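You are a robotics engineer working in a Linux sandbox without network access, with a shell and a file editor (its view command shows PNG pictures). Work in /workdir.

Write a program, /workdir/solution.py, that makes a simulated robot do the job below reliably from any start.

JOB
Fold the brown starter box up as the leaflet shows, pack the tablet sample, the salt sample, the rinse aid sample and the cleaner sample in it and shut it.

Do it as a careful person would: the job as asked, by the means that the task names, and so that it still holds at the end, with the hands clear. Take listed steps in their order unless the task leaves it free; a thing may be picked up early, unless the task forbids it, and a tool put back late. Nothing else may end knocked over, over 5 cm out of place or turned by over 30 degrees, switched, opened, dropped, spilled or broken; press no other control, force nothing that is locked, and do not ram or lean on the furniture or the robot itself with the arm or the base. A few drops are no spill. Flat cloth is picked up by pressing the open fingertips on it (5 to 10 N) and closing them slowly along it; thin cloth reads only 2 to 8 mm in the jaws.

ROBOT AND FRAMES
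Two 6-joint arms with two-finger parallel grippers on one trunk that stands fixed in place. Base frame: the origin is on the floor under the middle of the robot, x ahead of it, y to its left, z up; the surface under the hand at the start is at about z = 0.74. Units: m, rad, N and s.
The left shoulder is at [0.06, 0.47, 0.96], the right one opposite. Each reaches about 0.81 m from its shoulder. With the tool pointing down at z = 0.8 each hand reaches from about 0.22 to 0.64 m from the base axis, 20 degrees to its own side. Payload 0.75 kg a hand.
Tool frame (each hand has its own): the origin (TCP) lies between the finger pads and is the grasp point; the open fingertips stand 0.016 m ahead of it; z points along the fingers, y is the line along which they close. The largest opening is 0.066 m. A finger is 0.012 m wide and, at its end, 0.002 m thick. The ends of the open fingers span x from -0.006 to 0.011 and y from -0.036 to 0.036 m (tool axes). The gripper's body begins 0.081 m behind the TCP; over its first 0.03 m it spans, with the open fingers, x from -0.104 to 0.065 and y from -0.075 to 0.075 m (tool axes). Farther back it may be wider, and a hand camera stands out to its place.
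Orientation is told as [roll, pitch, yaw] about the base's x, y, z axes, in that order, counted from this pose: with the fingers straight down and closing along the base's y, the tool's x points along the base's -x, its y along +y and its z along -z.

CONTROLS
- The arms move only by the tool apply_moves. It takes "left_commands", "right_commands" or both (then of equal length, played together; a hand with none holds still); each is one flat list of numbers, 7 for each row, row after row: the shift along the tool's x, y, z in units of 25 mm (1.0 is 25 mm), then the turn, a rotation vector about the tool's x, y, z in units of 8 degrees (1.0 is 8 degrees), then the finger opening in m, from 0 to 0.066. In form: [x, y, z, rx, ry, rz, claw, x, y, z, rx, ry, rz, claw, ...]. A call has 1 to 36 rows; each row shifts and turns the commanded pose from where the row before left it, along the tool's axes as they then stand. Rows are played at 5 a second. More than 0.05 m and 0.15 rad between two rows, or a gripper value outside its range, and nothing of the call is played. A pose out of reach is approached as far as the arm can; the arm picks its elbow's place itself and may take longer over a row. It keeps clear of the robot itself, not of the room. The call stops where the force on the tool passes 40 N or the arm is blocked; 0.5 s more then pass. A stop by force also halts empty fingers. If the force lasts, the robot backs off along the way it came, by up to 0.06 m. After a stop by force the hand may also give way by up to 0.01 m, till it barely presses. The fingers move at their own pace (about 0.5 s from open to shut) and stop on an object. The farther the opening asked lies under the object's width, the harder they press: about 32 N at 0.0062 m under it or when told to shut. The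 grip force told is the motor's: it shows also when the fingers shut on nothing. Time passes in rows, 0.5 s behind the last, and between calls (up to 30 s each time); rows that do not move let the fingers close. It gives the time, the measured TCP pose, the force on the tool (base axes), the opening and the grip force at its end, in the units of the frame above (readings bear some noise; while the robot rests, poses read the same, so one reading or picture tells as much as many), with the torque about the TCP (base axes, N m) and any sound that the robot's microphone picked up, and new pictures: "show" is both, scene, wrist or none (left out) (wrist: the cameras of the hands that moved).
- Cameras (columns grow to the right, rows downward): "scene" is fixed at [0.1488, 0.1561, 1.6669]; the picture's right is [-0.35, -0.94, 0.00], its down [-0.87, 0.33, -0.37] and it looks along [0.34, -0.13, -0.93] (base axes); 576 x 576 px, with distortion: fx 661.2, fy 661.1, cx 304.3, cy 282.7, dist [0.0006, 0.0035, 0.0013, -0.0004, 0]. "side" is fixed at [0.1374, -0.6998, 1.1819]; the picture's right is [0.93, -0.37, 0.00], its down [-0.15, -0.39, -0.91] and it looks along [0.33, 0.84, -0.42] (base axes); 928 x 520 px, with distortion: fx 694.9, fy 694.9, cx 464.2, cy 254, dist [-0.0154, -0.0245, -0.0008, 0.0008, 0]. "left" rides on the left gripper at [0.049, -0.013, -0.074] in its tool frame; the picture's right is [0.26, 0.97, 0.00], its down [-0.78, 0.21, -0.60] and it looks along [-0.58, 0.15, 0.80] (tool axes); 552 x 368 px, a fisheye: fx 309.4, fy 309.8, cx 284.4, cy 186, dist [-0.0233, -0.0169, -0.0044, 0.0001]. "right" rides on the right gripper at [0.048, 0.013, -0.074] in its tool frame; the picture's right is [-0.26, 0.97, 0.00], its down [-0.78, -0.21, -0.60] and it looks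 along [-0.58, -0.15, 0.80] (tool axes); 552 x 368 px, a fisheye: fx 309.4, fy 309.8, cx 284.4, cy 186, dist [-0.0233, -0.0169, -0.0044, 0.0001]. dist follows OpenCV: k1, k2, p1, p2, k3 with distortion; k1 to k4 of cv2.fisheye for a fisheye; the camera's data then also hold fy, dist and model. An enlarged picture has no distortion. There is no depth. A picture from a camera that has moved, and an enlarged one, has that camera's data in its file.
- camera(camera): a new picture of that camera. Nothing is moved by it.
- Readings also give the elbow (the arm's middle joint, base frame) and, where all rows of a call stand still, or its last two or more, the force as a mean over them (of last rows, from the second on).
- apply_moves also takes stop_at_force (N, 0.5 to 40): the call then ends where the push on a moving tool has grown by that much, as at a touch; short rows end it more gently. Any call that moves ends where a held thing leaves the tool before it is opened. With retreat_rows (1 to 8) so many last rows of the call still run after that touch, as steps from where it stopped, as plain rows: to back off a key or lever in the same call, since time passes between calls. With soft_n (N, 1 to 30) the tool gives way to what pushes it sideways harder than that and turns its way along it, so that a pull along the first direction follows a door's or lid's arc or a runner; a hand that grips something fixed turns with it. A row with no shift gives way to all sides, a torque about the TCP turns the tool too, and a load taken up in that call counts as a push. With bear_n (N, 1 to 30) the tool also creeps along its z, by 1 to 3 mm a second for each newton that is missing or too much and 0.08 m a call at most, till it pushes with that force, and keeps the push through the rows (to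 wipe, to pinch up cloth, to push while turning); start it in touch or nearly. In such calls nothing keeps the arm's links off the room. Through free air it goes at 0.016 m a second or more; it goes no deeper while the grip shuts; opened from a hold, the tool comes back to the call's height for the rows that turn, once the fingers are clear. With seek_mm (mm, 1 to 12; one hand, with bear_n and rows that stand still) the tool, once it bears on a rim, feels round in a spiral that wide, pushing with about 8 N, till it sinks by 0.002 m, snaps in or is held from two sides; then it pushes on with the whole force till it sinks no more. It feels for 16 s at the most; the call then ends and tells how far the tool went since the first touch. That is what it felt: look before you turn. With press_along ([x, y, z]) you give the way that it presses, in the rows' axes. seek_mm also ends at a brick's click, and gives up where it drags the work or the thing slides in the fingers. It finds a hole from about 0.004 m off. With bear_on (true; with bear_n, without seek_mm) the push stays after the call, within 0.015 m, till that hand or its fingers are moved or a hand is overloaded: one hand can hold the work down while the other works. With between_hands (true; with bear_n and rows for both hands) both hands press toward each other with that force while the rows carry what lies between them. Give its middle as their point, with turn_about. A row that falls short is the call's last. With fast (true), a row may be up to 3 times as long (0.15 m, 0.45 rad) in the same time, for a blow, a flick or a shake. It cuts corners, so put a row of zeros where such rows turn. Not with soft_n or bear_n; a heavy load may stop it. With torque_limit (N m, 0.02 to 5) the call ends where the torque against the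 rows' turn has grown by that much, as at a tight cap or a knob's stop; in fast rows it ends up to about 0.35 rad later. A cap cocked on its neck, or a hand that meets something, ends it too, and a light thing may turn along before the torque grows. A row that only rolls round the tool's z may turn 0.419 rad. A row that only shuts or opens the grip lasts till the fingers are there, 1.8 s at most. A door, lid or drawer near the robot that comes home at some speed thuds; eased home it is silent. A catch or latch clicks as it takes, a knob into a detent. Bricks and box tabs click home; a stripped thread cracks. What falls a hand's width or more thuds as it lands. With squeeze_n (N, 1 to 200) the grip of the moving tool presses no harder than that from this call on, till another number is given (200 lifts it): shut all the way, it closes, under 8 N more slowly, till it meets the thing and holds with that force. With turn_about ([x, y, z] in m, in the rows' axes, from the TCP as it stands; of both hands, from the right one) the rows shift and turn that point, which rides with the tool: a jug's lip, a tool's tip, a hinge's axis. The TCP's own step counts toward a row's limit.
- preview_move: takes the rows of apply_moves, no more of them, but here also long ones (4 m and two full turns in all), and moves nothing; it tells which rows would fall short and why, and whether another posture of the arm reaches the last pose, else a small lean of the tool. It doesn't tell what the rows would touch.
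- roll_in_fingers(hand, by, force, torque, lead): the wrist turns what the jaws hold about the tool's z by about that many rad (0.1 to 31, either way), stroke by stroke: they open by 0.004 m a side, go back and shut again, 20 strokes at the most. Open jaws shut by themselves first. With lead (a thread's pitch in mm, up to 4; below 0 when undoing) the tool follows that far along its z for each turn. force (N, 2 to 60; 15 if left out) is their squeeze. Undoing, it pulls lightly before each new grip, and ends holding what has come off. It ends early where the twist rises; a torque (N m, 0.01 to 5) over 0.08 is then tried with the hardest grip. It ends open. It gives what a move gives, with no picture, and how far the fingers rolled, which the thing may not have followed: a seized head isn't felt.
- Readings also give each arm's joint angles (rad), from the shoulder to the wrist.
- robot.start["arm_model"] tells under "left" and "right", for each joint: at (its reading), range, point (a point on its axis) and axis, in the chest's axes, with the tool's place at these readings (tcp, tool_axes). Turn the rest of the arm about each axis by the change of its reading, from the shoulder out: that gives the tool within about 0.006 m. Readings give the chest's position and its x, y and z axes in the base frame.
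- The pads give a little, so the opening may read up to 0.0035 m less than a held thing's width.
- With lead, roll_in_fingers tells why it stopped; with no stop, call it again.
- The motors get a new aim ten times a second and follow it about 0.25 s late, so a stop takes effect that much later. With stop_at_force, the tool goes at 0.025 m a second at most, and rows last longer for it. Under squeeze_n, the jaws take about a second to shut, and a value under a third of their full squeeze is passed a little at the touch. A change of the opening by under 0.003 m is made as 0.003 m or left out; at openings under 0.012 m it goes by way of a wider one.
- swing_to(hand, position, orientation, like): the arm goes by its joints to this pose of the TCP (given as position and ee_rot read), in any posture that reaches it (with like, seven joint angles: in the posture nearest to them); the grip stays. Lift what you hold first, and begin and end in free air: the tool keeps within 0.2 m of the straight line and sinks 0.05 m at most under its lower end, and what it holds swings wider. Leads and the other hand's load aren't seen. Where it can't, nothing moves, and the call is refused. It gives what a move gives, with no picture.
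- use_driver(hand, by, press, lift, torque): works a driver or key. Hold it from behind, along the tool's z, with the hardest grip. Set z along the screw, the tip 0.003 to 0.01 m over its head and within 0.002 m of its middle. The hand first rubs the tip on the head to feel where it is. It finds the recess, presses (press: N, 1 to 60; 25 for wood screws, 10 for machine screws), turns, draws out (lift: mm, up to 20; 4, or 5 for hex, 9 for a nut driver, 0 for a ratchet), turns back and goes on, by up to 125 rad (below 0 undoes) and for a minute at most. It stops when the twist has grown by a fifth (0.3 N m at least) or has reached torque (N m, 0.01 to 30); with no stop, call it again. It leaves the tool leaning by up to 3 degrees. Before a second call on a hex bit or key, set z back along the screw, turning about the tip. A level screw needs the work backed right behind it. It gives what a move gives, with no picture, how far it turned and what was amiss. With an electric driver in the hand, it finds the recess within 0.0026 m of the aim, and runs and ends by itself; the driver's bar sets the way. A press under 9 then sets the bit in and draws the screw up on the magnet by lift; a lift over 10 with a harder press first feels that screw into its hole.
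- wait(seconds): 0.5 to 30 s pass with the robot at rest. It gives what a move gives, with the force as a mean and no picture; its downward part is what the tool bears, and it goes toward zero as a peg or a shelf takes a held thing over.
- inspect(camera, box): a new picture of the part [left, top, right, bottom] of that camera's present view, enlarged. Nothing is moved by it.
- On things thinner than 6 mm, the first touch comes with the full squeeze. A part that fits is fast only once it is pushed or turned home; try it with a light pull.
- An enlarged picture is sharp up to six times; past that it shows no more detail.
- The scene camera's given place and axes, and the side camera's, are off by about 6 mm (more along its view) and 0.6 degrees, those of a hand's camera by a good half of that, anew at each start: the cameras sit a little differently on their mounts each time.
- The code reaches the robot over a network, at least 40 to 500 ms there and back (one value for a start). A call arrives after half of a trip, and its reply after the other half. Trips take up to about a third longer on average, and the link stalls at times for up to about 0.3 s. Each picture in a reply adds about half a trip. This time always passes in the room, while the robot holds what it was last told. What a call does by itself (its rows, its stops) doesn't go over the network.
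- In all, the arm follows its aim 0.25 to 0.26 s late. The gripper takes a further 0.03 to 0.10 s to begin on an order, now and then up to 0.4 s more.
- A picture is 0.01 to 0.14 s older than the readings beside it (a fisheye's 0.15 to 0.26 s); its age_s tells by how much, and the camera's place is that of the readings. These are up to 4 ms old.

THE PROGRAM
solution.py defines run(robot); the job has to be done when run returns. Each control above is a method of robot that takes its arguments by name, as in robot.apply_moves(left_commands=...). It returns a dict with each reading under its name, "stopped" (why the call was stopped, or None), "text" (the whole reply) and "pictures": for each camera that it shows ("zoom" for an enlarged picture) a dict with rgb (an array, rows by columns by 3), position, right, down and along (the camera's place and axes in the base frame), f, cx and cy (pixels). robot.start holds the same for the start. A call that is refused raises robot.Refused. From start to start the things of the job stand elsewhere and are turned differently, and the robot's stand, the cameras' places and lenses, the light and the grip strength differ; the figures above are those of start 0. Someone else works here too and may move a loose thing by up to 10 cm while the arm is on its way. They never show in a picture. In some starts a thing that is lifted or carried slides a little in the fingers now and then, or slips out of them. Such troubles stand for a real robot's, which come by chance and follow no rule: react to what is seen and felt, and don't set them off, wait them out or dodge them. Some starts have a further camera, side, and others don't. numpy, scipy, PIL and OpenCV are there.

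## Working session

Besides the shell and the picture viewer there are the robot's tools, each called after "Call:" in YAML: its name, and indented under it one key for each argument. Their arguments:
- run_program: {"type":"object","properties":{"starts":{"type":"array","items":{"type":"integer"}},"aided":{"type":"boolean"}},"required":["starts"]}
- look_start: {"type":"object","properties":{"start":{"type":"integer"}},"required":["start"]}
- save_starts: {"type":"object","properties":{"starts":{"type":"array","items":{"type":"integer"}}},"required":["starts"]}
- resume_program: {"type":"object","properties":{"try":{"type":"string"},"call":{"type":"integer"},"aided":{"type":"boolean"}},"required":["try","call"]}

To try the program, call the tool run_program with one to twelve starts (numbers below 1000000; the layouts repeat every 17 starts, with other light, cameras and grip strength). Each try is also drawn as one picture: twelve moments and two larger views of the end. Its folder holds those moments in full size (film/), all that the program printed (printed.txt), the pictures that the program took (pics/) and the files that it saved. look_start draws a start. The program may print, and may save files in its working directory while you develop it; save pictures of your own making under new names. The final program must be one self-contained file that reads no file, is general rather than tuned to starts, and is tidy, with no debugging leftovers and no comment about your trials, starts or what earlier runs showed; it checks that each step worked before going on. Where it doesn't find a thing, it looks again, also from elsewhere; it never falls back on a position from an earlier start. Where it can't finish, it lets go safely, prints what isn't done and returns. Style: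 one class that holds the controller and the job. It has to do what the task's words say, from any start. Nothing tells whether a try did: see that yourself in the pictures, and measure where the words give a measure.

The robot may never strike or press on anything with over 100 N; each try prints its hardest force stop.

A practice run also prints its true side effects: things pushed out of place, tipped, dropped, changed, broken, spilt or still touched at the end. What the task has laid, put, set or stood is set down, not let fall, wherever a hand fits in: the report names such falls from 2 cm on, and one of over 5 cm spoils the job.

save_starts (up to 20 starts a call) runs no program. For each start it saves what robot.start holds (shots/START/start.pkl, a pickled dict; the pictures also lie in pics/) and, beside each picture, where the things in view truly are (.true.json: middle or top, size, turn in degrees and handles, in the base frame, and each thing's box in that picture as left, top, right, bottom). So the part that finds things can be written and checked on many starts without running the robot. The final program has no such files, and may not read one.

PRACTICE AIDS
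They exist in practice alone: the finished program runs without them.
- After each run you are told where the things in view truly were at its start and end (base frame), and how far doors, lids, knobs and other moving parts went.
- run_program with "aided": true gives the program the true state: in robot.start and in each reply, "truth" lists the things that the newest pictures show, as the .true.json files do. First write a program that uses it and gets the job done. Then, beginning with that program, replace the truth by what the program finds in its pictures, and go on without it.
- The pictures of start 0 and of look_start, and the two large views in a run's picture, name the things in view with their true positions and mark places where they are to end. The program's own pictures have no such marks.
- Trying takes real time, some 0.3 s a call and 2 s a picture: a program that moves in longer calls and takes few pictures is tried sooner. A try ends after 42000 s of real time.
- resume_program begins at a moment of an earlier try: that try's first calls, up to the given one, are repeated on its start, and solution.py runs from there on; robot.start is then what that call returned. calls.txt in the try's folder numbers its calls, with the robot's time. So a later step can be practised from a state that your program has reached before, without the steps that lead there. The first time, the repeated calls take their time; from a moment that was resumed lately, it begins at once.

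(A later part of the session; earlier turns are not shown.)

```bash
        count = max(len(track) for track in tracks.values())
        batch = {hand: [] for hand in tracks}
        for index in range(count):
            goals = {}
            for hand, track in tracks.items():
                q, self.width[hand], push = track[min(index, len(track) - 1)]
                goals[hand] = self.command_pose(hand, q, push)
            pieces = 1 + int(max(max(np.linalg.norm(goal[0] - self.sent[hand][0]) / 0.048,
                                     np.linalg.norm(turn_vector(self.sent[hand][1].T @ goal[1])) / 0.145)
                                 for hand, goal in goals.items()))
            for hand, (place, axes) in goals.items():
                shift = (place - self.sent[hand][0]) / pieces
                swing = turn_vector(self.sent[hand][1].T @ axes) / pieces
                for piece in range(pieces):
                    before = self.sent[hand][1] @ turn(swing * piece)
                    batch[hand].append([*(before.T @ shift / 0.025), *(swing / (8 * DEG)), self.width[hand]])
                self.sent[hand] = place, axes
        total = len(next(iter(batch.values())))
        size = -(-total // -(-total // 36))
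        for first in range(0, total, size):
            commands = {hand + "_commands": [float(v) for row in rows[first:first + size] for v in row]
                        for hand, rows in batch.items()}
            self.reply = self.robot.apply_moves(**commands, **options)
            if self.reply["stopped"]:
                for hand in tracks:
                    self.start_afresh(hand)
                return False
        return True

    def start_afresh(self, hand):
        """After a stop, the robot takes the measured pose as the commanded one."""
        self.sent[hand] = self.read_pose(hand)
        self.aim[hand] = self.joints(hand)
        self.heading[hand], self.trim[hand], self.push[hand] = np.zeros(6), np.zeros(6), np.zeros(3)

    def joint_track(self, hand, goal, width=None, start=None):
        """Rows that lead straight through joint space, at a brisk pace."""
        start = self.aim[hand] if start is None else start
        poses = [self.chain(hand, start + (goal - start) * share)[:2] for share in np.linspace(0, 1, 9)]
        need = max(max(np.linalg.norm(b[0] - a[0]) / 0.04, np.linalg.norm(turn_vector(a[1].T @ b[1])) / 0.135)
                   for a, b in zip(poses, poses[1:])) * 8
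        count = int(need) + 2
        shares = np.r_[np.linspace(0, 1, count)[1:-1], 1 - 0.25 / count, 1.0]
        width = self.width[hand] if width is None else width
        return [(start + (goal - start) * share, width, np.zeros(3)) for share in shares]

    def line_track(self, hand, stops, step=0.01, finger=0, start=None):
        """Rows along which a fingertip runs straight from stop to stop: (point, tool axes, opening, push)."""
        q, width, push = start or (self.aim[hand], self.width[hand], self.push[hand])
        here, tool = self.tip(hand, finger, q, width), self.chain(hand, q)[1]
        track = []
        for point, axes, opening, force in stops:
            swing = turn_vector(tool.T @ axes)
            count = 1 + int(max(np.linalg.norm(point - here) / step, np.linalg.norm(swing) / min(0.13, 12 * step),
                                abs(opening - width) / (2 * step) if finger else 0))
            for share in np.linspace(0, 1, count + 1)[1:]:
                gap = width + (opening - width) * share if finger else opening
                q = self.posture(hand, here + (point - here) * share, tool @ turn(swing * share), finger, gap)
                track.append((q, gap, push + (np.asarray(force, float) - push) * share))
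            here, tool, width, push = point, axes, opening, np.asarray(force, float)
        return track

    def glide(self, hand, point, tool=None, width=None, push=(0, 0, 0), step=0.01, finger=0, **options):
        tool = self.chain(hand, self.aim[hand])[1] if tool is None else tool
        width = self.width[hand] if width is None else width
        track = self.line_track(hand, [(np.asarray(point, float), tool, width, push)], step, finger)
        return self.play({hand: track}, **options)

    def settle(self, hand, tolerance=0.8 * MM, tries=3):
        """In free air, work off what the servos still miss of the aim."""
        for _ in range(tries):
            if np.linalg.norm(self.tip(hand) - self.tip(hand, q=self.aim[hand])) < tolerance:
                return
            miss = self.aim[hand] - self.joints(hand)
            moving = np.abs(miss) > np.array([0.04, 0.04, 0.05, 0.25, 0.1, 0.5]) * DEG
            turned = moving & (miss * self.heading[hand] <= 0)
            self.heading[hand] = np.where(moving, np.sign(miss), self.heading[hand])
            self.trim[hand] = self.trim[hand] + np.where(moving, np.where(turned, 0.5, 0.9) * miss, 0)
            self.play({hand: [(self.aim[hand], self.width[hand], self.push[hand])]})

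    def parked(self, hand):
        return self.posture(hand, np.array([0.30, 0.43 * SIDE[hand], 0.95]), attitude(-20 * SIDE[hand], 5))

E
cat > src/30_vision.py <<'E'
    # ------------------------------------------------------------------ cameras

    @staticmethod
    def given_camera(picture):
        left, _, right = np.linalg.svd(np.stack([picture["right"], picture["down"], picture["along"]], 1))
        return np.array(picture["position"], float), left @ right

    @staticmethod
    def lens(picture, points):
        """Pixels of points given in the camera's axes."""
        x, y, z = points[..., 0], points[..., 1], points[..., 2]
        if picture.get("model") == "fisheye":
            radius = np.hypot(x, y) + 1e-12
            angle = np.minimum(np.arctan2(radius, z), 1.4)
            scale = angle * np.polyval(np.r_[picture["dist"][::-1], 1], angle ** 2) / radius
            a, b = x * scale, y * scale
        else:
            a, b = x / z, y / z
            if picture.get("model") == "radial":
                k1, k2, p1, p2, k3 = picture["dist"]
                r2 = a * a + b * b
                scale = 1 + r2 * (k1 + r2 * (k2 + r2 * k3))
                a, b = (a * scale + 2 * p1 * a * b + p2 * (r2 + 2 * a * a),
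                        b * scale + p1 * (r2 + 2 * b * b) + 2 * p2 * a * b)
        return np.stack([picture["cx"] + picture["f"] * a, picture["cy"] + picture.get("fy", picture["f"]) * b], -1)

    def wrist_mount(self, hand, estimate):
        place, axes = self.mount[hand]
        values = estimate[SLOTS[hand]]
        return place + values[6:9], turn(values[9:12]) @ axes

    def camera_pose(self, view, estimate=None):
        estimate = self.estimate if estimate is None else estimate
        name = view["camera"]
        values = estimate[SLOTS[name]]
        if name == "scene":
            place, axes = self.given_camera(self.scene_camera)
            return place + values[:3], turn(values[3:]) @ axes
        tcp, tool, _, _ = self.chain(name, view["joints"][name] + values[:6])
        place, axes = self.wrist_mount(name, estimate)
        return tcp + tool @ place, tool @ axes

    def project(self, view, points, estimate=None):
        place, axes = self.camera_pose(view, estimate)
        return self.lens(view, (points - place) @ axes)

    def as_view(self, camera, picture):
        """A picture together with the arms' readings, and the maps that edges are sought in."""
        view = dict(picture, camera=camera)
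        view["joints"] = {hand: self.read_joints(hand) for hand in HANDS}
        view["widths"] = {hand: self.reply[hand + "_width"] for hand in HANDS}
        colour = cv2.GaussianBlur(np.asarray(picture["rgb"], np.float32), (0, 0), 0.7)
        view["brown"] = (colour[..., 0] - colour[..., 2]) / (colour.sum(-1) + 60)
        view["light"] = np.log(colour.mean(-1) + 12)
        return view

    def look(self, camera, point=None, size=None):
        """A new view; of the scene camera, with a point, enlarged to the square of that size around it."""
        if point is None:
            return self.as_view(camera, self.robot.camera(camera=camera)["pictures"][camera])
        whole = dict(self.scene_camera, camera="scene")
        height, width = whole["rgb"].shape[:2]
        u, v = self.project(whole, np.asarray(point))
        half = min(size / 2 * whole["f"] / np.linalg.norm(point - whole["position"]), min(width, height) / 2)
        u, v = np.clip(u, half, width - half), np.clip(v, half, height - half)
        box = [int(u - half), int(v - half), int(u + half), int(v + half)]
        return self.as_view("scene", self.robot.inspect(camera="scene", box=box)["pictures"]["zoom"])

    @staticmethod
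    def sample(image, pixels):
        pixels = pixels.astype(np.float32)
        return cv2.remap(image, pixels[..., 0], pixels[..., 1], cv2.INTER_LINEAR, borderMode=cv2.BORDER_REPLICATE)

    def hidden_by_arms(self, view):
        """The pixels that the robot's own arms may cover."""
        mask = np.zeros(view["brown"].shape, np.uint8)
        place, axes = self.camera_pose(view)
        for hand in HANDS:
            q = view["joints"][hand] + self.estimate[SLOTS[hand]][:6]
            parts = self.arm_parts(hand, q, view["widths"][hand])
            if hand == view["camera"]:
                parts = [piece for finger in parts[:2] for piece in (finger[:8], finger[4:])]
            for part in parts:
                local = (np.vstack([part, ((part[:, None] + part) / 2).reshape(-1, 3)]) - place) @ axes
                local = local[local[:, 2] > 0.004]
                if len(local) > 2:
                    pixels = np.clip(self.lens(view, local), -4000, 4000).astype(np.int32)
                    cv2.fillConvexPoly(mask, cv2.convexHull(pixels), 1)
        mask = cv2.dilate(mask, np.ones((7, 7), np.uint8))
        mask[:3], mask[-3:], mask[:, :3], mask[:, -3:] = 1, 1, 1, 1
        if view.get("model") == "fisheye":
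            v, u = np.indices(mask.shape)
            mask[np.hypot(u - view["cx"], v - view["cy"]) > 0.95 * view["f"]] = 1
        return mask.astype(np.float32)

    # ------------------------------------------------------------------ the box as a model

    @staticmethod
    def cut_edges():
        """Points along the cut edges of each panel, with their outward directions."""
        edges = {}
        for name, (_, _, _, corners, cuts) in PANELS.items():
            corners = np.array(corners, float)
            points, normals = [], []
            for cut in cuts:
                a, b = corners[int(cut, 16)], corners[(int(cut, 16) + 1) % len(corners)]
                normal = unit([b[1] - a[1], a[0] - b[0], 0])
                normal *= np.sign(normal[:2] @ ((a + b) / 2 - corners.mean(0)))
                count = max(1, int(np.linalg.norm(b - a) / 4))
                for share in (np.arange(count) + 0.5) / count:
                    points.append([*(a + (b - a) * share), 0])
                    normals.append(normal)
            if points:
                edges[name] = np.array(points) * MM, np.array(normals)
        return edges

    def panel_frames(self, estimate=None):
        """For each panel, the shift and the turn that take its flat coordinates into the room."""
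        estimate = self.estimate if estimate is None else estimate
        x, y, yaw = estimate[SLOTS["box"]]
        frames = {"base": (np.array([x, y, TABLE + CARD * MM / 2]), about_z(yaw))}
        for name in FOLDS:
            parent, pivot, axis, _, _ = PANELS[name]
            pivot = np.array([*pivot, 0]) * MM
            fold = turn(np.array([*axis, 0]) * estimate[SLOTS[name]][0])
            shift, axes = frames[parent]
            frames[name] = shift + axes @ (pivot - fold @ pivot), axes @ fold
        return frames

    def on_box(self, x, y, z):
        """A point given in mm in the box's axes, z counted from the table."""
        place = self.estimate[SLOTS["box"]]
        return np.array([place[0], place[1], TABLE]) + about_z(place[2]) @ np.array([x, y, z]) * MM

    def in_box(self, point):
        place = self.estimate[SLOTS["box"]]
        return (point - [place[0], place[1], TABLE]) @ about_z(place[2]) / MM

    def yaw(self):
        return self.estimate[SLOTS["box"]][2]

    def covered(self, points, eye, frames, skip):
        """Which points lie behind a panel as seen from eye."""
        hidden = np.zeros(len(points), bool)
        for name, (shift, axes) in frames.items():
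            if name == skip:
                continue
            local, origin = (points - shift) @ axes / MM, (eye - shift) @ axes / MM
            behind = local[:, 2] * np.sign(origin[2]) < 0
            share = origin[2] / np.where(behind, origin[2] - local[:, 2], 1)
            hit = origin[:2] + (local[:, :2] - origin[:2]) * share[:, None]
            hull = cv2.convexHull(np.array(PANELS[name][3], np.float32))[:, 0]
            along = unit(np.roll(hull, -1, 0) - hull)
            offset = hit[:, None] - hull
            inside = (along[:, 0] * offset[..., 1] - along[:, 1] * offset[..., 0]).min(1) > -2
            hidden |= behind & inside
        return hidden

    def seek_steps(self, view, pixels, normals, reach, image, least, mask=None):
        """Along each normal, the strongest drop of the image within reach; tells where and whether found."""
        steps = np.arange(-reach - 3, reach + 3.1, 0.5)
        line = pixels[:, None] + normals[:, None] * steps[:, None]
        profile = self.sample(image, line)
        drop = cv2.GaussianBlur(profile[:, :-4] - profile[:, 4:], (5, 1), 1.0)
        if mask is not None:
            blocked = self.sample(mask, line)
            drop[blocked[:, :-4] + blocked[:, 4:] > 0] = 0
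        peak = np.zeros(drop.shape, bool)
        peak[:, 1:-1] = (drop[:, 1:-1] >= drop[:, :-2]) & (drop[:, 1:-1] > drop[:, 2:])
        best = np.argmax(drop * peak / (1 + (steps[2:-2] / reach) ** 2), 1).clip(1, drop.shape[1] - 2)
        a, b, c = (drop[np.arange(len(best)), best + k] for k in (-1, 0, 1))
        offset = steps[best + 2] + 0.25 * np.clip((a - c) / np.minimum(a + c - 2 * b, -1e-9), -1, 1)
        return pixels + normals * offset[:, None], b > least

    def image_normals(self, view, local, along, outward):
        """Pixels of edge points in the camera's axes, and the outward normals of the edges in the picture."""
        pixels = self.lens(view, local)
        tangent = unit(self.lens(view, local + along * 1e-4) - pixels)
        normals = np.stack([tangent[:, 1], -tangent[:, 0]], 1)
        side = ((self.lens(view, local + outward * 1e-4) - pixels) * normals).sum(1)
        return pixels, normals * np.sign(side)[:, None], np.abs(side) / 0.1

    def match_card(self, view, reach):
        """Pair the visible cut edges of the model with edges in the picture."""
        eye, camera = self.camera_pose(view)
        frames = self.panel_frames()
        mask = self.hidden_by_arms(view)
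        names, flat, world, along, outward = [], [], [], [], []
        for name, (points, normals) in self.edges.items():
            shift, axes = frames[name]
            face = np.sign((eye - shift) @ axes[:, 2]) * CARD * MM / 2
            points = points + [0, 0, face]
            spots = shift + points @ axes.T
            free = ~self.covered(spots, eye, frames, name)
            beyond = spots + normals @ axes.T * 4 * MM + unit(spots - eye) * 0.3
            free &= ~self.covered(beyond, eye, frames, name) if reach > 4 else ~self.covered(beyond, eye, frames, name)
            names += [name] * free.sum()
            flat.append(points[free])
            world.append(spots[free])
            outward.append(normals[free] @ axes.T)
            along.append(np.cross(axes[:, 2], outward[-1]))
        names, flat = np.array(names), np.vstack(flat)
        local = (np.vstack(world) - eye) @ camera
        pixels, normals, scale = self.image_normals(view, local, np.vstack(along) @ camera, np.vstack(outward) @ camera)
        seen = (local[:, 2] > 0.02) & (self.sample(mask, pixels[None])[0] == 0)
        if not seen.any():
            return None
        targets, found = self.seek_steps(view, pixels[seen], normals[seen], reach, view["brown"], 0.025, mask)
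        names, flat = names[seen], flat[seen]
        groups = [(name, np.flatnonzero(names == name)) for name in np.unique(names)]

        def misses(estimate):
            spots, placed = np.empty_like(flat), self.panel_frames(estimate)
            for name, rows in groups:
                spots[rows] = placed[name][0] + flat[rows] @ placed[name][1].T
            return ((self.project(view, spots, estimate) - targets) * normals[seen]).sum(1)

        return dict(misses=misses, found=found, names=names, targets=targets, weight=1.0, view=view)

    def match_fingers(self, view, reach):
        """Pair the outlines of a hand's own fingertips with the picture: this ties its camera to them."""
        hand = view["camera"]
        points, along = [], []
        for side in (-1, 1):
            for a, b in np.array(FINGER_OUTLINE) * MM:
                for share in np.linspace(0.15, 0.9, 6):
                    points.append((a + (b - a) * share + [0, view["widths"][hand] / 2, 0]) * [1, side, 1])
                    along.append(unit(b - a) * [1, side, 1])
        points, along = np.array(points), np.array(along)
        place, axes = self.wrist_mount(hand, self.estimate)
        inside = np.array([1.0, 36.5, 5.0]) * MM * np.c_[np.ones(36), np.sign(points[:, 1]), np.ones(36)]
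        pixels, normals, _ = self.image_normals(view, (points - place) @ axes, along @ axes, (points - inside) @ axes)
        targets, found = self.seek_steps(view, pixels, normals, min(reach, 25), -view["light"], 0.15)

        def misses(estimate):
            place, axes = self.wrist_mount(hand, estimate)
            return ((self.lens(view, (points - place) @ axes) - targets) * normals).sum(1)

        return dict(misses=misses, found=found, names=np.array(["finger"] * 36), targets=targets, weight=0.5, view=view)

    def refine(self, views, free, reaches, prior=None, spread=None, fingers=False):
        """Move the free unknowns till the model's edges lie on those in the views; returns the last pairing."""
        index = np.arange(len(SPREAD))
        columns = np.concatenate([index[SLOTS[name]] for name in free])
        prior = self.estimate.copy() if prior is None else prior
        spread = SPREAD if spread is None else spread
        matches = []
        for reach in reaches:
            matches = [self.match_card(view, reach) for view in views]
            if fingers:
                matches += [self.match_fingers(view, reach) for view in views if view["camera"] in free[:2]
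                            and view["camera"] != "scene"]
            matches = [match for match in matches if match and match["found"].any()]
            scale = max(0.7, reach / 6)
            for match in matches:
                base = match["misses"](self.estimate)
                idle = np.concatenate([index[SLOTS[name]] for name in ("left", "right", "scene")
                                       if name != match["view"]["camera"]])
                match["slope"] = np.stack([base * 0 if column in idle else
                                           (match["misses"](self.estimate + 1e-5 * (index == column)) - base) / 1e-5
                                           for column in columns], 1)
            for _ in range(4):
                normal = np.diag(spread[columns] ** -2.0)
                pull = (self.estimate - prior)[columns] * spread[columns] ** -2.0
                for match in matches:
                    misses = match["misses"](self.estimate)
                    weights = match["weight"] * match["found"] / (1 + (misses / scale) ** 2) / (3 * scale) ** 2
                    normal += match["slope"].T @ (match["slope"] * weights[:, None])
                    pull += match["slope"].T @ (weights * misses)
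                self.estimate[columns] -= np.linalg.solve(normal, pull)
        for match in matches:
            match["good"] = match["found"] & (np.abs(match["misses"](self.estimate)) < 1.5)
        return matches

    @staticmethod
    def agreement(matches):
        """The share of the model's visible edge points that the pictures bear out."""
        return sum(match["good"].sum() for match in matches) / max(30, sum(len(match["good"]) for match in matches))

    def table_map(self, view, image, height, cell, x_range=(0.12, 0.86), y_range=(-0.55, 0.55)):
        """An image redrawn as a map of the level at that height above the table: rows along x, columns along y."""
        x, y = np.meshgrid(np.arange(*x_range, cell), np.arange(*y_range, cell), indexing="ij")
        pixels = self.project(view, np.stack([x, y, np.full_like(x, TABLE + height)], -1))
        inside = ((pixels > 0) & (pixels < np.array(image.shape[1::-1]) - 1)).all(-1)
        return self.sample(image, pixels), inside, x, y

    def spot_blank(self, view):
        """Search the whole table for the outline of the flat blank."""
        cell = 0.004
        brown, inside, x, y = self.table_map(view, view["brown"], 0.0, cell, (0.0, 0.86), (-0.7, 0.7))
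        inside &= self.table_map(view, self.hidden_by_arms(view), 0.0, cell, (0.0, 0.86), (-0.7, 0.7))[0] == 0
        low, high = np.percentile(brown[inside & (x > 0.3) & (x < 0.65) & (np.abs(y) < 0.22)], (15, 85))
        card = (np.clip((brown - (low + high) / 2) / (high - low) * 4, -1, 1) * (inside & (x > 0.22))).astype(np.float32)
        best = (-np.inf,)
        for yaw in np.arange(0, 360, 3) * DEG:
            shape = np.zeros((131, 131), np.uint8)
            for _, _, _, corners, _ in PANELS.values():
                corners = (np.array(corners) - [0, 59]) @ about_z(yaw)[:2, :2].T * MM / cell + 65
                cv2.fillPoly(shape, [np.round(corners[:, ::-1] * 8).astype(np.int32)], 1, shift=3)
            pattern = 2.0 * shape - cv2.dilate(shape, np.ones((9, 9), np.uint8))
            pattern -= 0.7 * cv2.erode(shape, np.ones((9, 9), np.uint8))
            score = cv2.filter2D(card, -1, pattern.astype(np.float32), borderType=cv2.BORDER_CONSTANT)
            at = np.unravel_index(score.argmax(), score.shape)
            best = max(best, (score[at], *(np.array([x[at], y[at]]) - about_z(yaw)[:2, 1] * 0.059), wrap(yaw)))
        self.estimate[SLOTS["box"]] = best[1:]
        return self.agreement(self.refine([view], ["box"], (10, 6, 4, 3)))

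    def survey_postures(self, hand):
        """Postures that show the blank to a hand's camera while they exercise every joint."""
        side, middle = SIDE[hand], self.on_box(0, 50, 0)
        for heading, tilt, roll, distance in ((50, 8, -110, 0.17), (95, 35, -130, 0.13), (50, 42, -70, 0.13),
                                              (5, 35, -10, 0.13), (50, 0, -10, 0.10), (100, 35, -20, 0.16),
                                              (50, 40, 40, 0.19), (5, 30, 100, 0.12), (50, 8, 100, 0.18),
                                              (95, 30, 70, 0.12)):
            tool = attitude(-side * heading, tilt, -side * roll)
            point = middle - tool[:, 2] * distance
            point[0] = max(point[0], 0.29)
            point[2] = max(point[2], TABLE + 0.085)
            for _ in range(20):
                q = self.posture(hand, point, tool)
                if self.in_range(q) and q[2] > 0.6:
                    yield q
                    break
                point = point + unit((SHOULDER[hand] - point) * [0.3, 1, 0]) * 0.012

    def calibrate(self):
        """Find the blank, and from views of it the true joint angles and the true places of the cameras."""
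        self.play({hand: self.joint_track(hand, self.parked(hand), OPEN) for hand in HANDS})
        self.spot_blank(self.look("scene"))
        views = [self.look("scene", self.on_box(0, 59, 0), 0.56)]
        for hand in HANDS:
            for q in self.survey_postures(hand):
                self.play({hand: self.joint_track(hand, q) + [(q, OPEN, np.zeros(3))] * 2})
                views.append(self.look(hand))
            self.play({hand: self.joint_track(hand, self.parked(hand))})
        return self.fit_survey(views)

    def fit_survey(self, views):
        prior = np.zeros(len(SPREAD))
        prior[SLOTS["box"]] = self.estimate[SLOTS["box"]]
        matches = self.refine(views, ["left", "right", "scene", "box"], (60, 45, 30, 18, 10, 6, 4, 3), prior, fingers=True)
        for hand in HANDS:
            self.aim[hand] = self.aim[hand] + self.estimate[SLOTS[hand]][:6]
        return matches

E
cat > dev/devlib.py <<'E'

import pickle, builtins, time
np.set_printoptions(precision=2,suppress=True,linewidth=200)
_LOG=open('log.txt','w') if not globals().get('OFFLINE') else None
def log(*a): builtins.print(*a,file=_LOG,flush=True)
TN={'front wall':'front','wall top':'top','inner wall':'inner','back wall':'back','lid':'lid','lid flap':'flap'}
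for _s,_m in(('right','+'),('left','-')): TN.update({_s+' side':'side'+_m,_s+' front ear':'ear'+_m,_s+' back ear':'rear'+_m,_s+' lid wing':'wing'+_m})
class Spy:
    def __init__(s,r,n=0): s.r=r; s.n=n; s.start=r.start; s.Refused=r.Refused; s.T={}; s.fresh={}; s.note(r.start)
    def note(s,r):
        t=r.get('truth') or []
        if isinstance(t,dict): t=t['things']
        s.fresh={}
        for x in t:
            n=x['name'].replace('brown starter box ',''); s.fresh[TN.get(n,n.replace('brown starter ',''))]=x
        s.T.update(s.fresh)
    def __getattr__(s,k):
        def f(**a):
            r=getattr(s.r,k)(**a); s.n+=1
            if r.get('pictures'): s.note(r)
            if r.get('stopped'): log('   STOP call',s.n,r['stopped'][:150])
            for l in r.get('text','').split('\n'):
                if any(w in l for w in('sound','heard','click','short','microphone')): log('   TEXT call',s.n,l[:200])
            return r
        return f
KEEP=('estimate','sent','aim','heading','trim','push','width','mount','scene_camera')
class Dev(StarterBoxJob):
    def __init__(s,robot,state=None):
        s.shots=0; s.views=[]
        if state is None: super().__init__(Spy(robot))
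        else:
            st=pickle.loads(state); s.__dict__.update(st); s.robot=Spy(robot,st['_n']); s.edges=s.cut_edges()
            s.scene_camera['rgb']=np.zeros((576,576,3),np.uint8)
    def checkpoint(s,name):
        st={k:v for k,v in s.__dict__.items() if k not in('robot','edges','views','shots')}; st['_n']=s.robot.n
        st['scene_camera']={k:v for k,v in s.scene_camera.items() if k!='rgb'}; st['reply']={k:v for k,v in s.reply.items() if k not in('pictures','arm_model','truth')}
        open(f'ck_{name}.pkl','wb').write(pickle.dumps(st)); log('CHECKPOINT',name,'call',s.robot.n,'t',s.reply['time'])
    def as_view(s,camera,picture):
        v=super().as_view(camera,picture); s.views.append(dict({k:x for k,x in v.items() if k not in('brown','light')},T=dict(s.robot.T),fresh=list(s.robot.fresh),est=s.estimate.copy(),n=s.robot.n)); return v
    def dump(s): pickle.dump(dict(views=s.views,mount=s.mount,scene_camera=s.scene_camera,estimate=s.estimate),open('views.pkl','wb'))
    def rep(s,h,f=0,tag=''):
        q=s.joints(h); p=s.in_box(s.tip(h,f)); a=s.in_box(s.tip(h,f,s.aim[h],s.width[h]))
        log('t%.0f c%d'%(s.reply['time'],s.robot.n),tag,h,'aim',a.round(1),'tip',p.round(1),'dq',np.degrees(q-s.aim[h]).round(1),'F',s.reply[h+'_contact_force'],'w',s.reply[h+'_width'])
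    def truth(s,P=None,size=0.36,tag=''):
        v=s.look('scene',s.on_box(0,0,0) if P is None else P,size); t=s.robot.fresh
        log('   TRUE',tag,{k:x['now'] for k,x in t.items() if 'now' in x and abs(x['now'])>0.5},[t['box'][k] for k in('centre','yaw','tilt')] if 'box' in t else ''); return v
    def adopt(s):
        T=s.robot.T; b=T['box']; yaw=b['yaw']*DEG
        s.estimate[SLOTS['box']]=[*b['centre'][:2],yaw]
        for k in FOLDS:
            if k in T: s.estimate[SLOTS[k]]=T[k]['now']*DEG
    def side(s,P,size):
        c=s.sidecam; d=np.array(P)-c['position']; z=d@c['along']
        u=c['cx']+c['f']*(d@c['right'])/z; v=c['cy']+c['f']*(d@c['down'])/z
        H,W=520,928; hh=size/2*c['f']/z; hw=hh*W/H
        u=np.clip(u,hw,W-hw); v=np.clip(v,hh,H-hh)
        return s.robot.inspect(camera='side',box=[int(u-hw),int(v-hh),int(u+hw),int(v+hh)])
    def overlay(s,view,matches=(),scale=1,arms=False,wire=False):
        im=cv2.resize(np.ascontiguousarray(view['rgb'][:,:,::-1]),None,fx=scale,fy=scale,interpolation=cv2.INTER_CUBIC)
        px=lambda q:(int((q[0]+.5)*scale),int((q[1]+.5)*scale))
        if arms:
            m=cv2.resize(s.hidden_by_arms(view),None,fx=scale,fy=scale)>0.5; cs,_=cv2.findContours(m.astype(np.uint8),cv2.RETR_LIST,cv2.CHAIN_APPROX_NONE); cv2.drawContours(im,cs,-1,(255,255,0),1)
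        if wire:
            for n,(sh,ax) in s.panel_frames().items():
                c=np.array(PANELS[n][3],float); c=np.vstack([np.linspace(a,b,6) for a,b in zip(c,np.roll(c,-1,0))]); P=sh+np.c_[c,c[:,0]*0]*MM@ax.T
                cv2.polylines(im,[np.array([px(q) for q in s.project(view,P)])],True,(255,255,255),1)
        for m in matches:
            if m['view'] is view:
                for q,g,f in zip(m['targets'],m['good'],m['found']): cv2.circle(im,px(q),1,(0,255,0) if g else (0,0,255) if f else (255,0,0),-1)
        return im
def devrun(robot,cls,state=None):
    d=cls(robot,state)
    if state is None and 'side' in robot.start['pictures']: d.sidecam={k:v for k,v in robot.start['pictures']['side'].items() if k!='rgb'}
    try: d.main()
    except Exception:
        import traceback; log(traceback.format_exc()); builtins.print('EXC')
    finally: d.dump()
E
cat > dev/mk.py <<'E'
"""mk.py exp.py [run_dir checkpoint]: builds solution.py for a practice run"""
import sys,glob,pickle,base64,zlib
src=''.join(open(f).read() for f in sorted(glob.glob('src/[1-8]*.py')))+open('dev/devlib.py').read()+open(sys.argv[1]).read()
st='None'
if len(sys.argv)>2:
    d=glob.glob(f'runs/{sys.argv[2]}*')[0]; b=open(f'{d}/ck_{sys.argv[3]}.pkl','rb').read(); st=f'__import__("base64").b64decode({base64.b64encode(b)!r})'
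    print('resume',d,'call',pickle.loads(b)['_n'])
src+=f'\ndef run(robot): devrun(robot,Exp,{st})\n'
compile(src,'s','exec'); open('solution.py','w').write(src)
E
cat > dev/off.py <<'E'
import glob,pickle,sys
OFFLINE=True
exec(''.join(open(f).read() for f in sorted(glob.glob('/workdir/src/[1-8]*.py')))+open('/workdir/dev/devlib.py').read())
class FakeRobot:
    Refused=Exception
    def __init__(s,start): s.start=start
def fresh(start): return Dev(FakeRobot(pickle.load(open(f'/workdir/shots/{start}/start.pkl','rb'))))
def loadrun(run):
    d=glob.glob(f'/workdir/runs/{run}*')[0]; D=pickle.load(open(d+'/views.pkl','rb')); j=fresh(0); j.mount=D['mount']; j.scene_camera=D['scene_camera']; j.estimate=D['estimate']; V=[]
    for v in D['views']:
        w=StarterBoxJob.as_view(j,v['camera'],v); w.update(v); V.append(w)
    return j,V
def grid(ims,cols,out='/workdir/view/a.png',scale=1):
    h=max(i.shape[0] for i in ims); w=max(i.shape[1] for i in ims); M=np.zeros((-(-len(ims)//cols)*h,cols*w,3),np.uint8)
    for k,i in enumerate(ims): M[k//cols*h:k//cols*h+i.shape[0],k%cols*w:k%cols*w+i.shape[1]]=i
    cv2.imwrite(out,cv2.resize(M,None,fx=scale,fy=scale,interpolation=cv2.INTER_AREA))
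E
cat > dev/t.py <<'E'
from off import *
import json,time
ims=[]
for s in range(17):
    j=fresh(s); v=j.as_view('scene',j.scene_camera); t=time.time(); a=j.spot_blank(v)
    b=json.load(open(f'shots/{s}/pics/000_scene.true.json'))['things'][0]
    e=j.estimate[SLOTS['box']]; print(s,round(a,2),(e[:2]-b['centre'][:2])*1000,round(wrap(e[2]-b['yaw']*DEG)/DEG,1),[len(list(j.survey_postures(h))) for h in HANDS],round(time.time()-t,1))
    if s in(0,5,12): ims.append(j.overlay(v,arms=True))
for s in (0,5,12):
    j=fresh(s); ims.append(j.overlay(j.as_view('left',j.robot.start['pictures']['left']),arms=True))
grid(ims,3)
E
python3 dev/t.py
```

```text
0 0.8 [-12.65  -3.64] 0.6 [10, 10] 0.5
1 1.0 [1.33 1.3 ] -0.1 [10, 10] 0.5
2 0.97 [  0.68 -21.36] -0.2 [9, 10] 0.5
3 1.0 [-11.01  -5.87] 0.4 [10, 10] 0.5
4 0.48 [-6.6  9.8] 0.1 [10, 10] 0.5
5 0.93 [-2.04  0.48] -0.1 [10, 10] 0.5
6 0.94 [-2.99 -5.57] -0.9 [10, 10] 0.5
7 0.74 [ 4.61 -0.23] -0.1 [10, 10] 0.5
8 0.83 [1.7  0.62] -0.1 [10, 10] 0.5
9 0.76 [-0.5 -8. ] 0.2 [10, 10] 0.5
10 0.65 [2.26 2.65] 0.3 [10, 10] 0.5
11 0.78 [ 0.22 -3.52] 0.6 [10, 10] 0.5
12 0.98 [ -3.99 -16.12] -0.1 [10, 10] 0.5
13 0.44 [13.6   8.12] -0.7 [10, 10] 0.5
14 0.93 [5.81 5.73] 0.6 [10, 10] 0.5
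15 0.92 [-16.17  -7.65] 0.6 [10, 10] 0.5
16 0.55 [-9.84 -4.15] -0.8 [10, 10] 0.5
```

View /workdir/view/a.png

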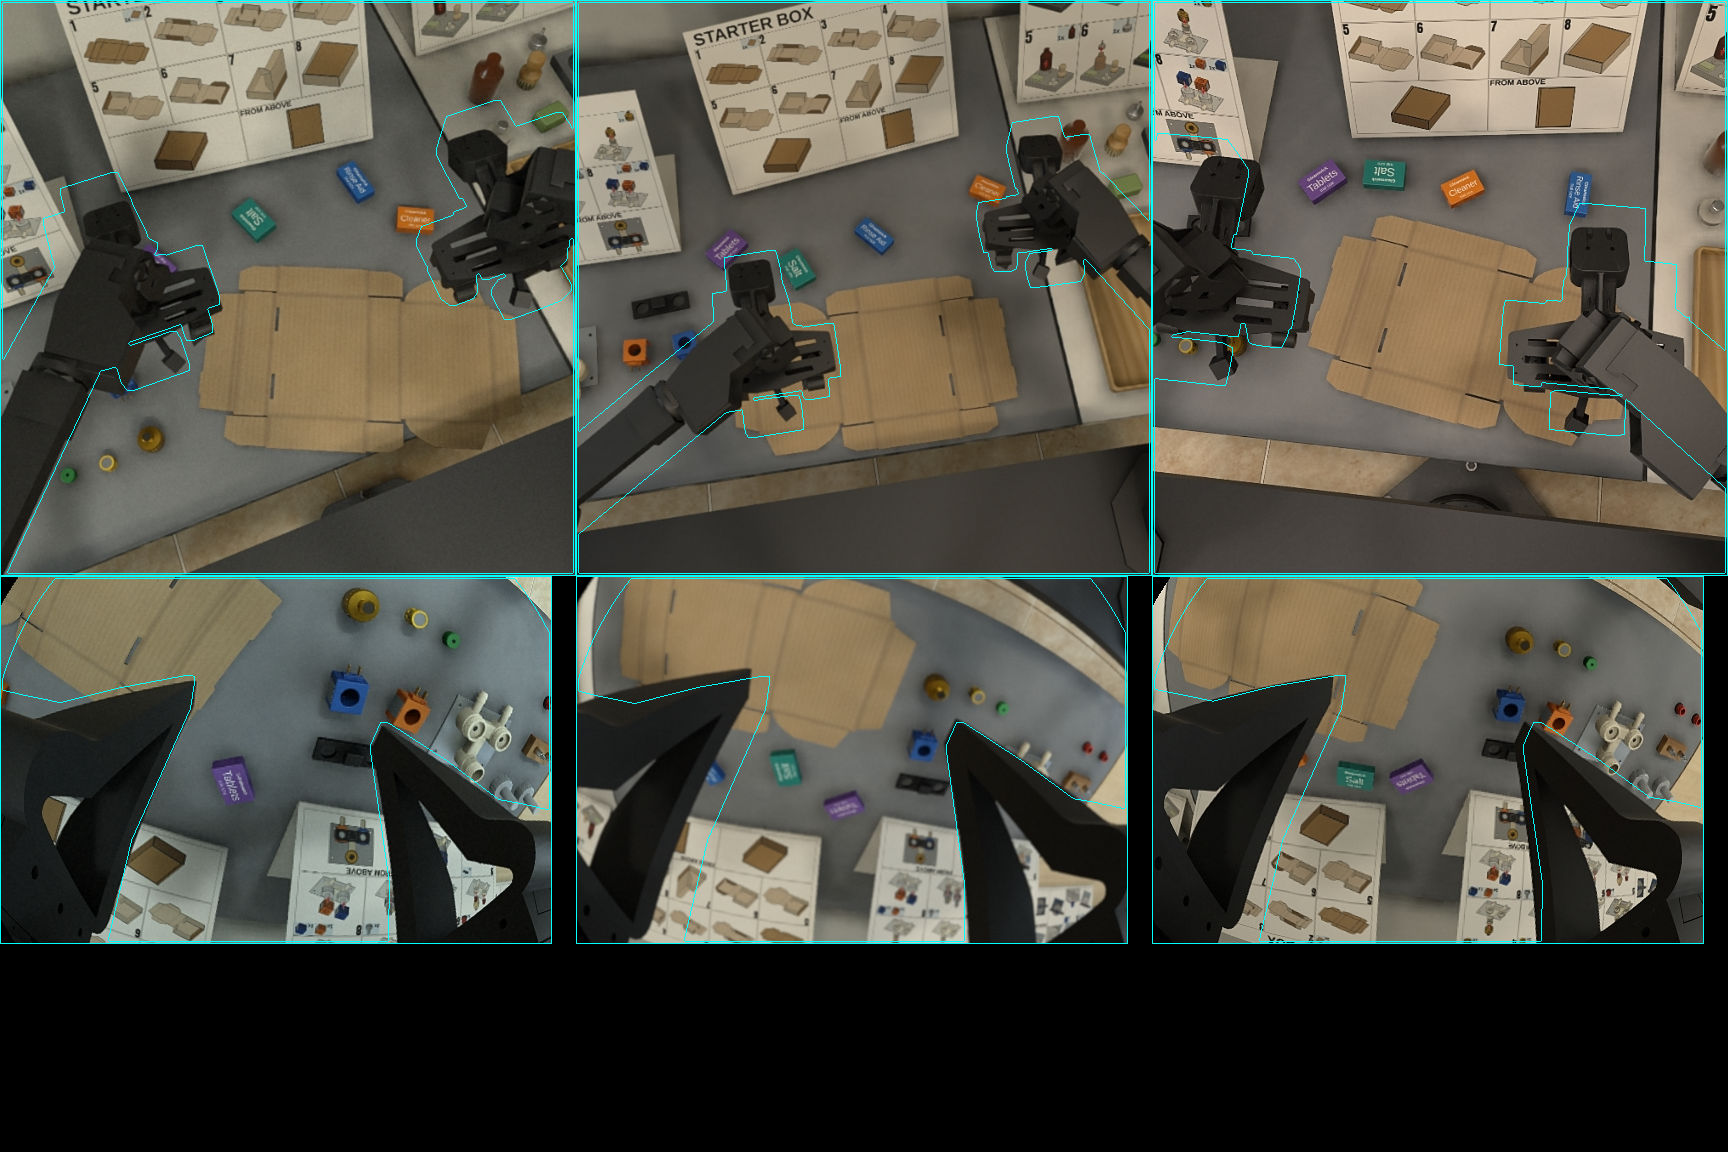

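```bash
cd /workdir; ls; ls src dev runs view | head -100; wc -l src/* dev/*.py; cat src/10_head.py
```

```text
dev
pics
runs
shots
solution.py
src
start0
view
dev:
devlib.py
fits.pkl
kin.py
lib0.py
lib1.py
mk.py
mont.py
off.py
rect.py
t.py
t2.py
t3.py
t4.py
vis.py

runs:
002_start2
003_start2
004_start1
005_start10
005_start3
006_start4
006_start9

src:
10_head.py
20_arm.py
30_vision.py

view:
005_start10.png
005_start3.png
a.png
b.png
c.png
rect_clean.png
  138 src/10_head.py
  184 src/20_arm.py
  345 src/30_vision.py
   77 dev/devlib.py
   27 dev/kin.py
   38 dev/lib0.py
   19 dev/lib1.py
    9 dev/mk.py
   17 dev/mont.py
   16 dev/off.py
   29 dev/rect.py
   11 dev/t.py
   38 dev/t2.py
   35 dev/t3.py
   30 dev/t4.py
   72 dev/vis.py
 1085 total
"""Fold the starter box, pack the four samples and shut it."""
import cv2
import numpy as np
from scipy.spatial.transform import Rotation

MM = 0.001
DEG = np.pi / 180
TABLE = 0.74
HANDS = ("left", "right")
OTHER = {"left": "right", "right": "left"}
SIDE = {"left": 1, "right": -1}
OPEN = 0.066

# Arm: link lengths, joint limits and the behaviour of the servos.
SHOULDER = {hand: np.array([0.06, 0.47 * SIDE[hand], 0.96]) for hand in HANDS}
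UPPER_ARM = np.array([0.05955, 0.0, 0.3])
FOREARM = 0.3
WRIST = 0.1998
JOINT_LOW = np.array([-3.0, -1.7, 0.33, -2.9, 0.12, -2.98])
JOINT_HIGH = np.array([3.0, 1.19, 3.0, 2.9, 2.15, 2.98])
FRICTION_BAND = np.array([0.11, 0.74, 0.36, 0.2, 0.2, 0.1]) * DEG
SAG = np.array([0.0, 0.14, 0.13, 0.3, 0.2, 0.0]) * DEG
STIFFNESS = np.array([43.0, 130.0, 227.0, 10.4, 37.0, 10.4])
TOOL_DOWN = np.diag([-1.0, 1.0, -1.0])
FLANGE = np.array([[0.0, 0.0, 1.0], [0.0, 1.0, 0.0], [-1.0, 0.0, 0.0]])

# Hand, in tool axes (mm). A finger is given for the +y side of a shut hand.
FINGERTIP = np.array([2.6, 0.0, 16.5]) * MM
FINGER = np.array([
    [7.4, 0.5, 17.0], [-2.1, 0.5, 16.2], [7.4, 1.6, 17.0], [-2.1, 1.6, 16.2],
    [16.5, 5.0, -28], [15, 26, -28], [-19, 5, -28], [-19, 26, -28],
    [27, 6, -42], [27, 26, -42], [27, 7, -60], [27, 26, -60],
    [-33, 7, -64], [-33, 26, -64], [12, 7, -81], [12, 26, -81], [-26, 7, -81], [-26, 26, -81]]) * MM
FINGER_OUTLINE = [((7.4, 1.6, 17.0), (12.0, 16.6, -10.0)), ((7.4, 0.6, 17.0), (-2.1, 0.5, 16.2)),
                  ((-2.1, 0.5, 16.2), (-13.5, 3.5, -13.8))]
HAND_BLOCKS = [((-30, -75, -109), (16, 75, -81)), ((-33, -40, -109), (30, 40, -100)),
               ((40, -27, -96), (66, 27, -70)), ((-104, -24, -158), (-52, 24, -104)),
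               ((-55, -22, -150), (22, 22, -105)), ((-42, -32, -215), (22, 32, -145))]

# The blank, lying flat (mm): x across, y from the front wall to the lid, z up from the card's middle.
CARD = 3.0
PANELS = {
    "base": (None, None, None, [(-91.5, -71.5), (91.5, -71.5), (91.5, 71.5), (-91.5, 71.5)], ""),
    "front": ("base", (0, -71.5), (-1, 0), [(-91.5, -116.5), (91.5, -116.5), (91.5, -71.5), (-91.5, -71.5)], "13"),
    "top": ("front", (0, -116.5), (-1, 0), [(-88.5, -123.5), (88.5, -123.5), (88.5, -116.5), (-88.5, -116.5)], "13"),
    "inner": ("top", (0, -123.5), (-1, 0),
              [(-88.5, -123.5), (-85.5, -165.5), (-68, -165.5), (-65, -168.5), (-35, -168.5), (-32, -165.5),
               (32, -165.5), (35, -168.5), (65, -168.5), (68, -165.5), (85.5, -165.5), (88.5, -123.5)], "013579a"),
    "back": ("base", (0, 71.5), (1, 0), [(-91.5, 71.5), (91.5, 71.5), (91.5, 116.5), (-91.5, 116.5)], "13"),
    "lid": ("back", (0, 116.5), (1, 0), [(-87, 116.5), (87, 116.5), (87, 249.5), (-87, 249.5)], ""),
    "flap": ("lid", (0, 249.5), (1, 0), [(-82, 249.5), (82, 249.5), (70, 286), (-70, 286)], "123"),
}
for sign, mark in ((1, "+"), (-1, "-")):
    for name, parent, pivot, axis, corners, cuts in (
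            ("side", "base", (91.5, 0), (0, -1), [(91.5, -68), (136.5, -68), (136.5, 68), (91.5, 68)], "1"),
            ("ear", "side" + mark, (115, -68), (-1, 0),
             [(94, -68), (94, -126), (124.5, -126), (134.7, -105.5), (134.7, -68)], "0123"),
            ("rear", "side" + mark, (115, 68), (1, 0),
             [(135, 68), (135, 100.5), (124.5, 121), (94.3, 121), (94.3, 68)], "0123"),
            ("wing", "lid", (87, 183), (0, -1),
             [(87, 243), (87, 124), (95, 125.5), (103, 130.5), (110, 138), (117, 148.5), (124.5, 164), (124.5, 229)],
             "1234567")):
        PANELS[name + mark] = (parent, (sign * pivot[0], pivot[1]), (axis[0], sign * axis[1]),
                               [(sign * x, y) for x, y in corners], cuts)
FOLDS = [name for name in PANELS if name != "base"]

# Where each unknown sits in the vector that the pictures refine, and how well it is known beforehand.
SLOTS = {"left": slice(0, 12), "right": slice(12, 24), "scene": slice(24, 30), "box": slice(30, 33)}
SLOTS.update({name: slice(33 + i, 34 + i) for i, name in enumerate(FOLDS)})
ARM_SPREAD = np.r_[np.array([1.2, 1.2, 1.2, 3, 2.5, 3]) * DEG, [4 * MM] * 3, [0.4 * DEG] * 3]
SPREAD = np.r_[ARM_SPREAD, ARM_SPREAD, [8 * MM] * 3, [0.7 * DEG] * 3, 0.05, 0.05, 0.3, [0.5] * len(FOLDS)]


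def turn(vector):
    angle = np.sqrt(vector[0] ** 2 + vector[1] ** 2 + vector[2] ** 2)
    if angle < 1e-12:
        return np.eye(3)
    x, y, z = np.asarray(vector) / angle
    cross = np.array([[0, -z, y], [z, 0, -x], [-y, x, 0]])
    return np.eye(3) + np.sin(angle) * cross + (1 - np.cos(angle)) * cross @ cross


def turn_vector(matrix):
    return Rotation.from_matrix(matrix).as_rotvec()


def about_x(angle):
    c, s = np.cos(angle), np.sin(angle)
    return np.array([[1, 0, 0], [0, c, -s], [0, s, c]])


def about_y(angle):
    c, s = np.cos(angle), np.sin(angle)
    return np.array([[c, 0, s], [0, 1, 0], [-s, 0, c]])


def about_z(angle):
    c, s = np.cos(angle), np.sin(angle)
    return np.array([[c, -s, 0], [s, c, 0], [0, 0, 1]])


def unit(vector):
    vector = np.asarray(vector, float)
    return vector / (np.linalg.norm(vector, axis=-1, keepdims=True) + 1e-12)


def wrap(angle):
    return (angle + np.pi) % (2 * np.pi) - np.pi


def attitude(heading, tilt, roll=0.0):
    """Tool axes for fingers that lean by tilt toward heading and are rolled about themselves (degrees)."""
    return about_z(heading * DEG) @ about_y(-tilt * DEG) @ TOOL_DOWN @ about_z(roll * DEG)


class Setback(Exception):
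    """A step did not come out as it should."""


class StarterBoxJob:
    def __init__(self, robot):
        self.robot = robot
        self.reply = robot.start
        self.scene_camera = robot.start["pictures"]["scene"]
        self.estimate = np.zeros(len(SPREAD))
        self.sent = {hand: self.read_pose(hand) for hand in HANDS}
        self.aim = {hand: self.read_joints(hand) for hand in HANDS}
        self.heading = {hand: np.zeros(6) for hand in HANDS}
        self.trim = {hand: np.zeros(6) for hand in HANDS}
        self.push = {hand: np.zeros(3) for hand in HANDS}
        self.width = {hand: OPEN for hand in HANDS}
        self.mount = {}
        for hand in HANDS:
            place, axes = self.given_camera(robot.start["pictures"][hand])
            tcp, tool = self.read_pose(hand)
            self.mount[hand] = tool.T @ (place - tcp), tool.T @ axes
        self.edges = self.cut_edges()
```

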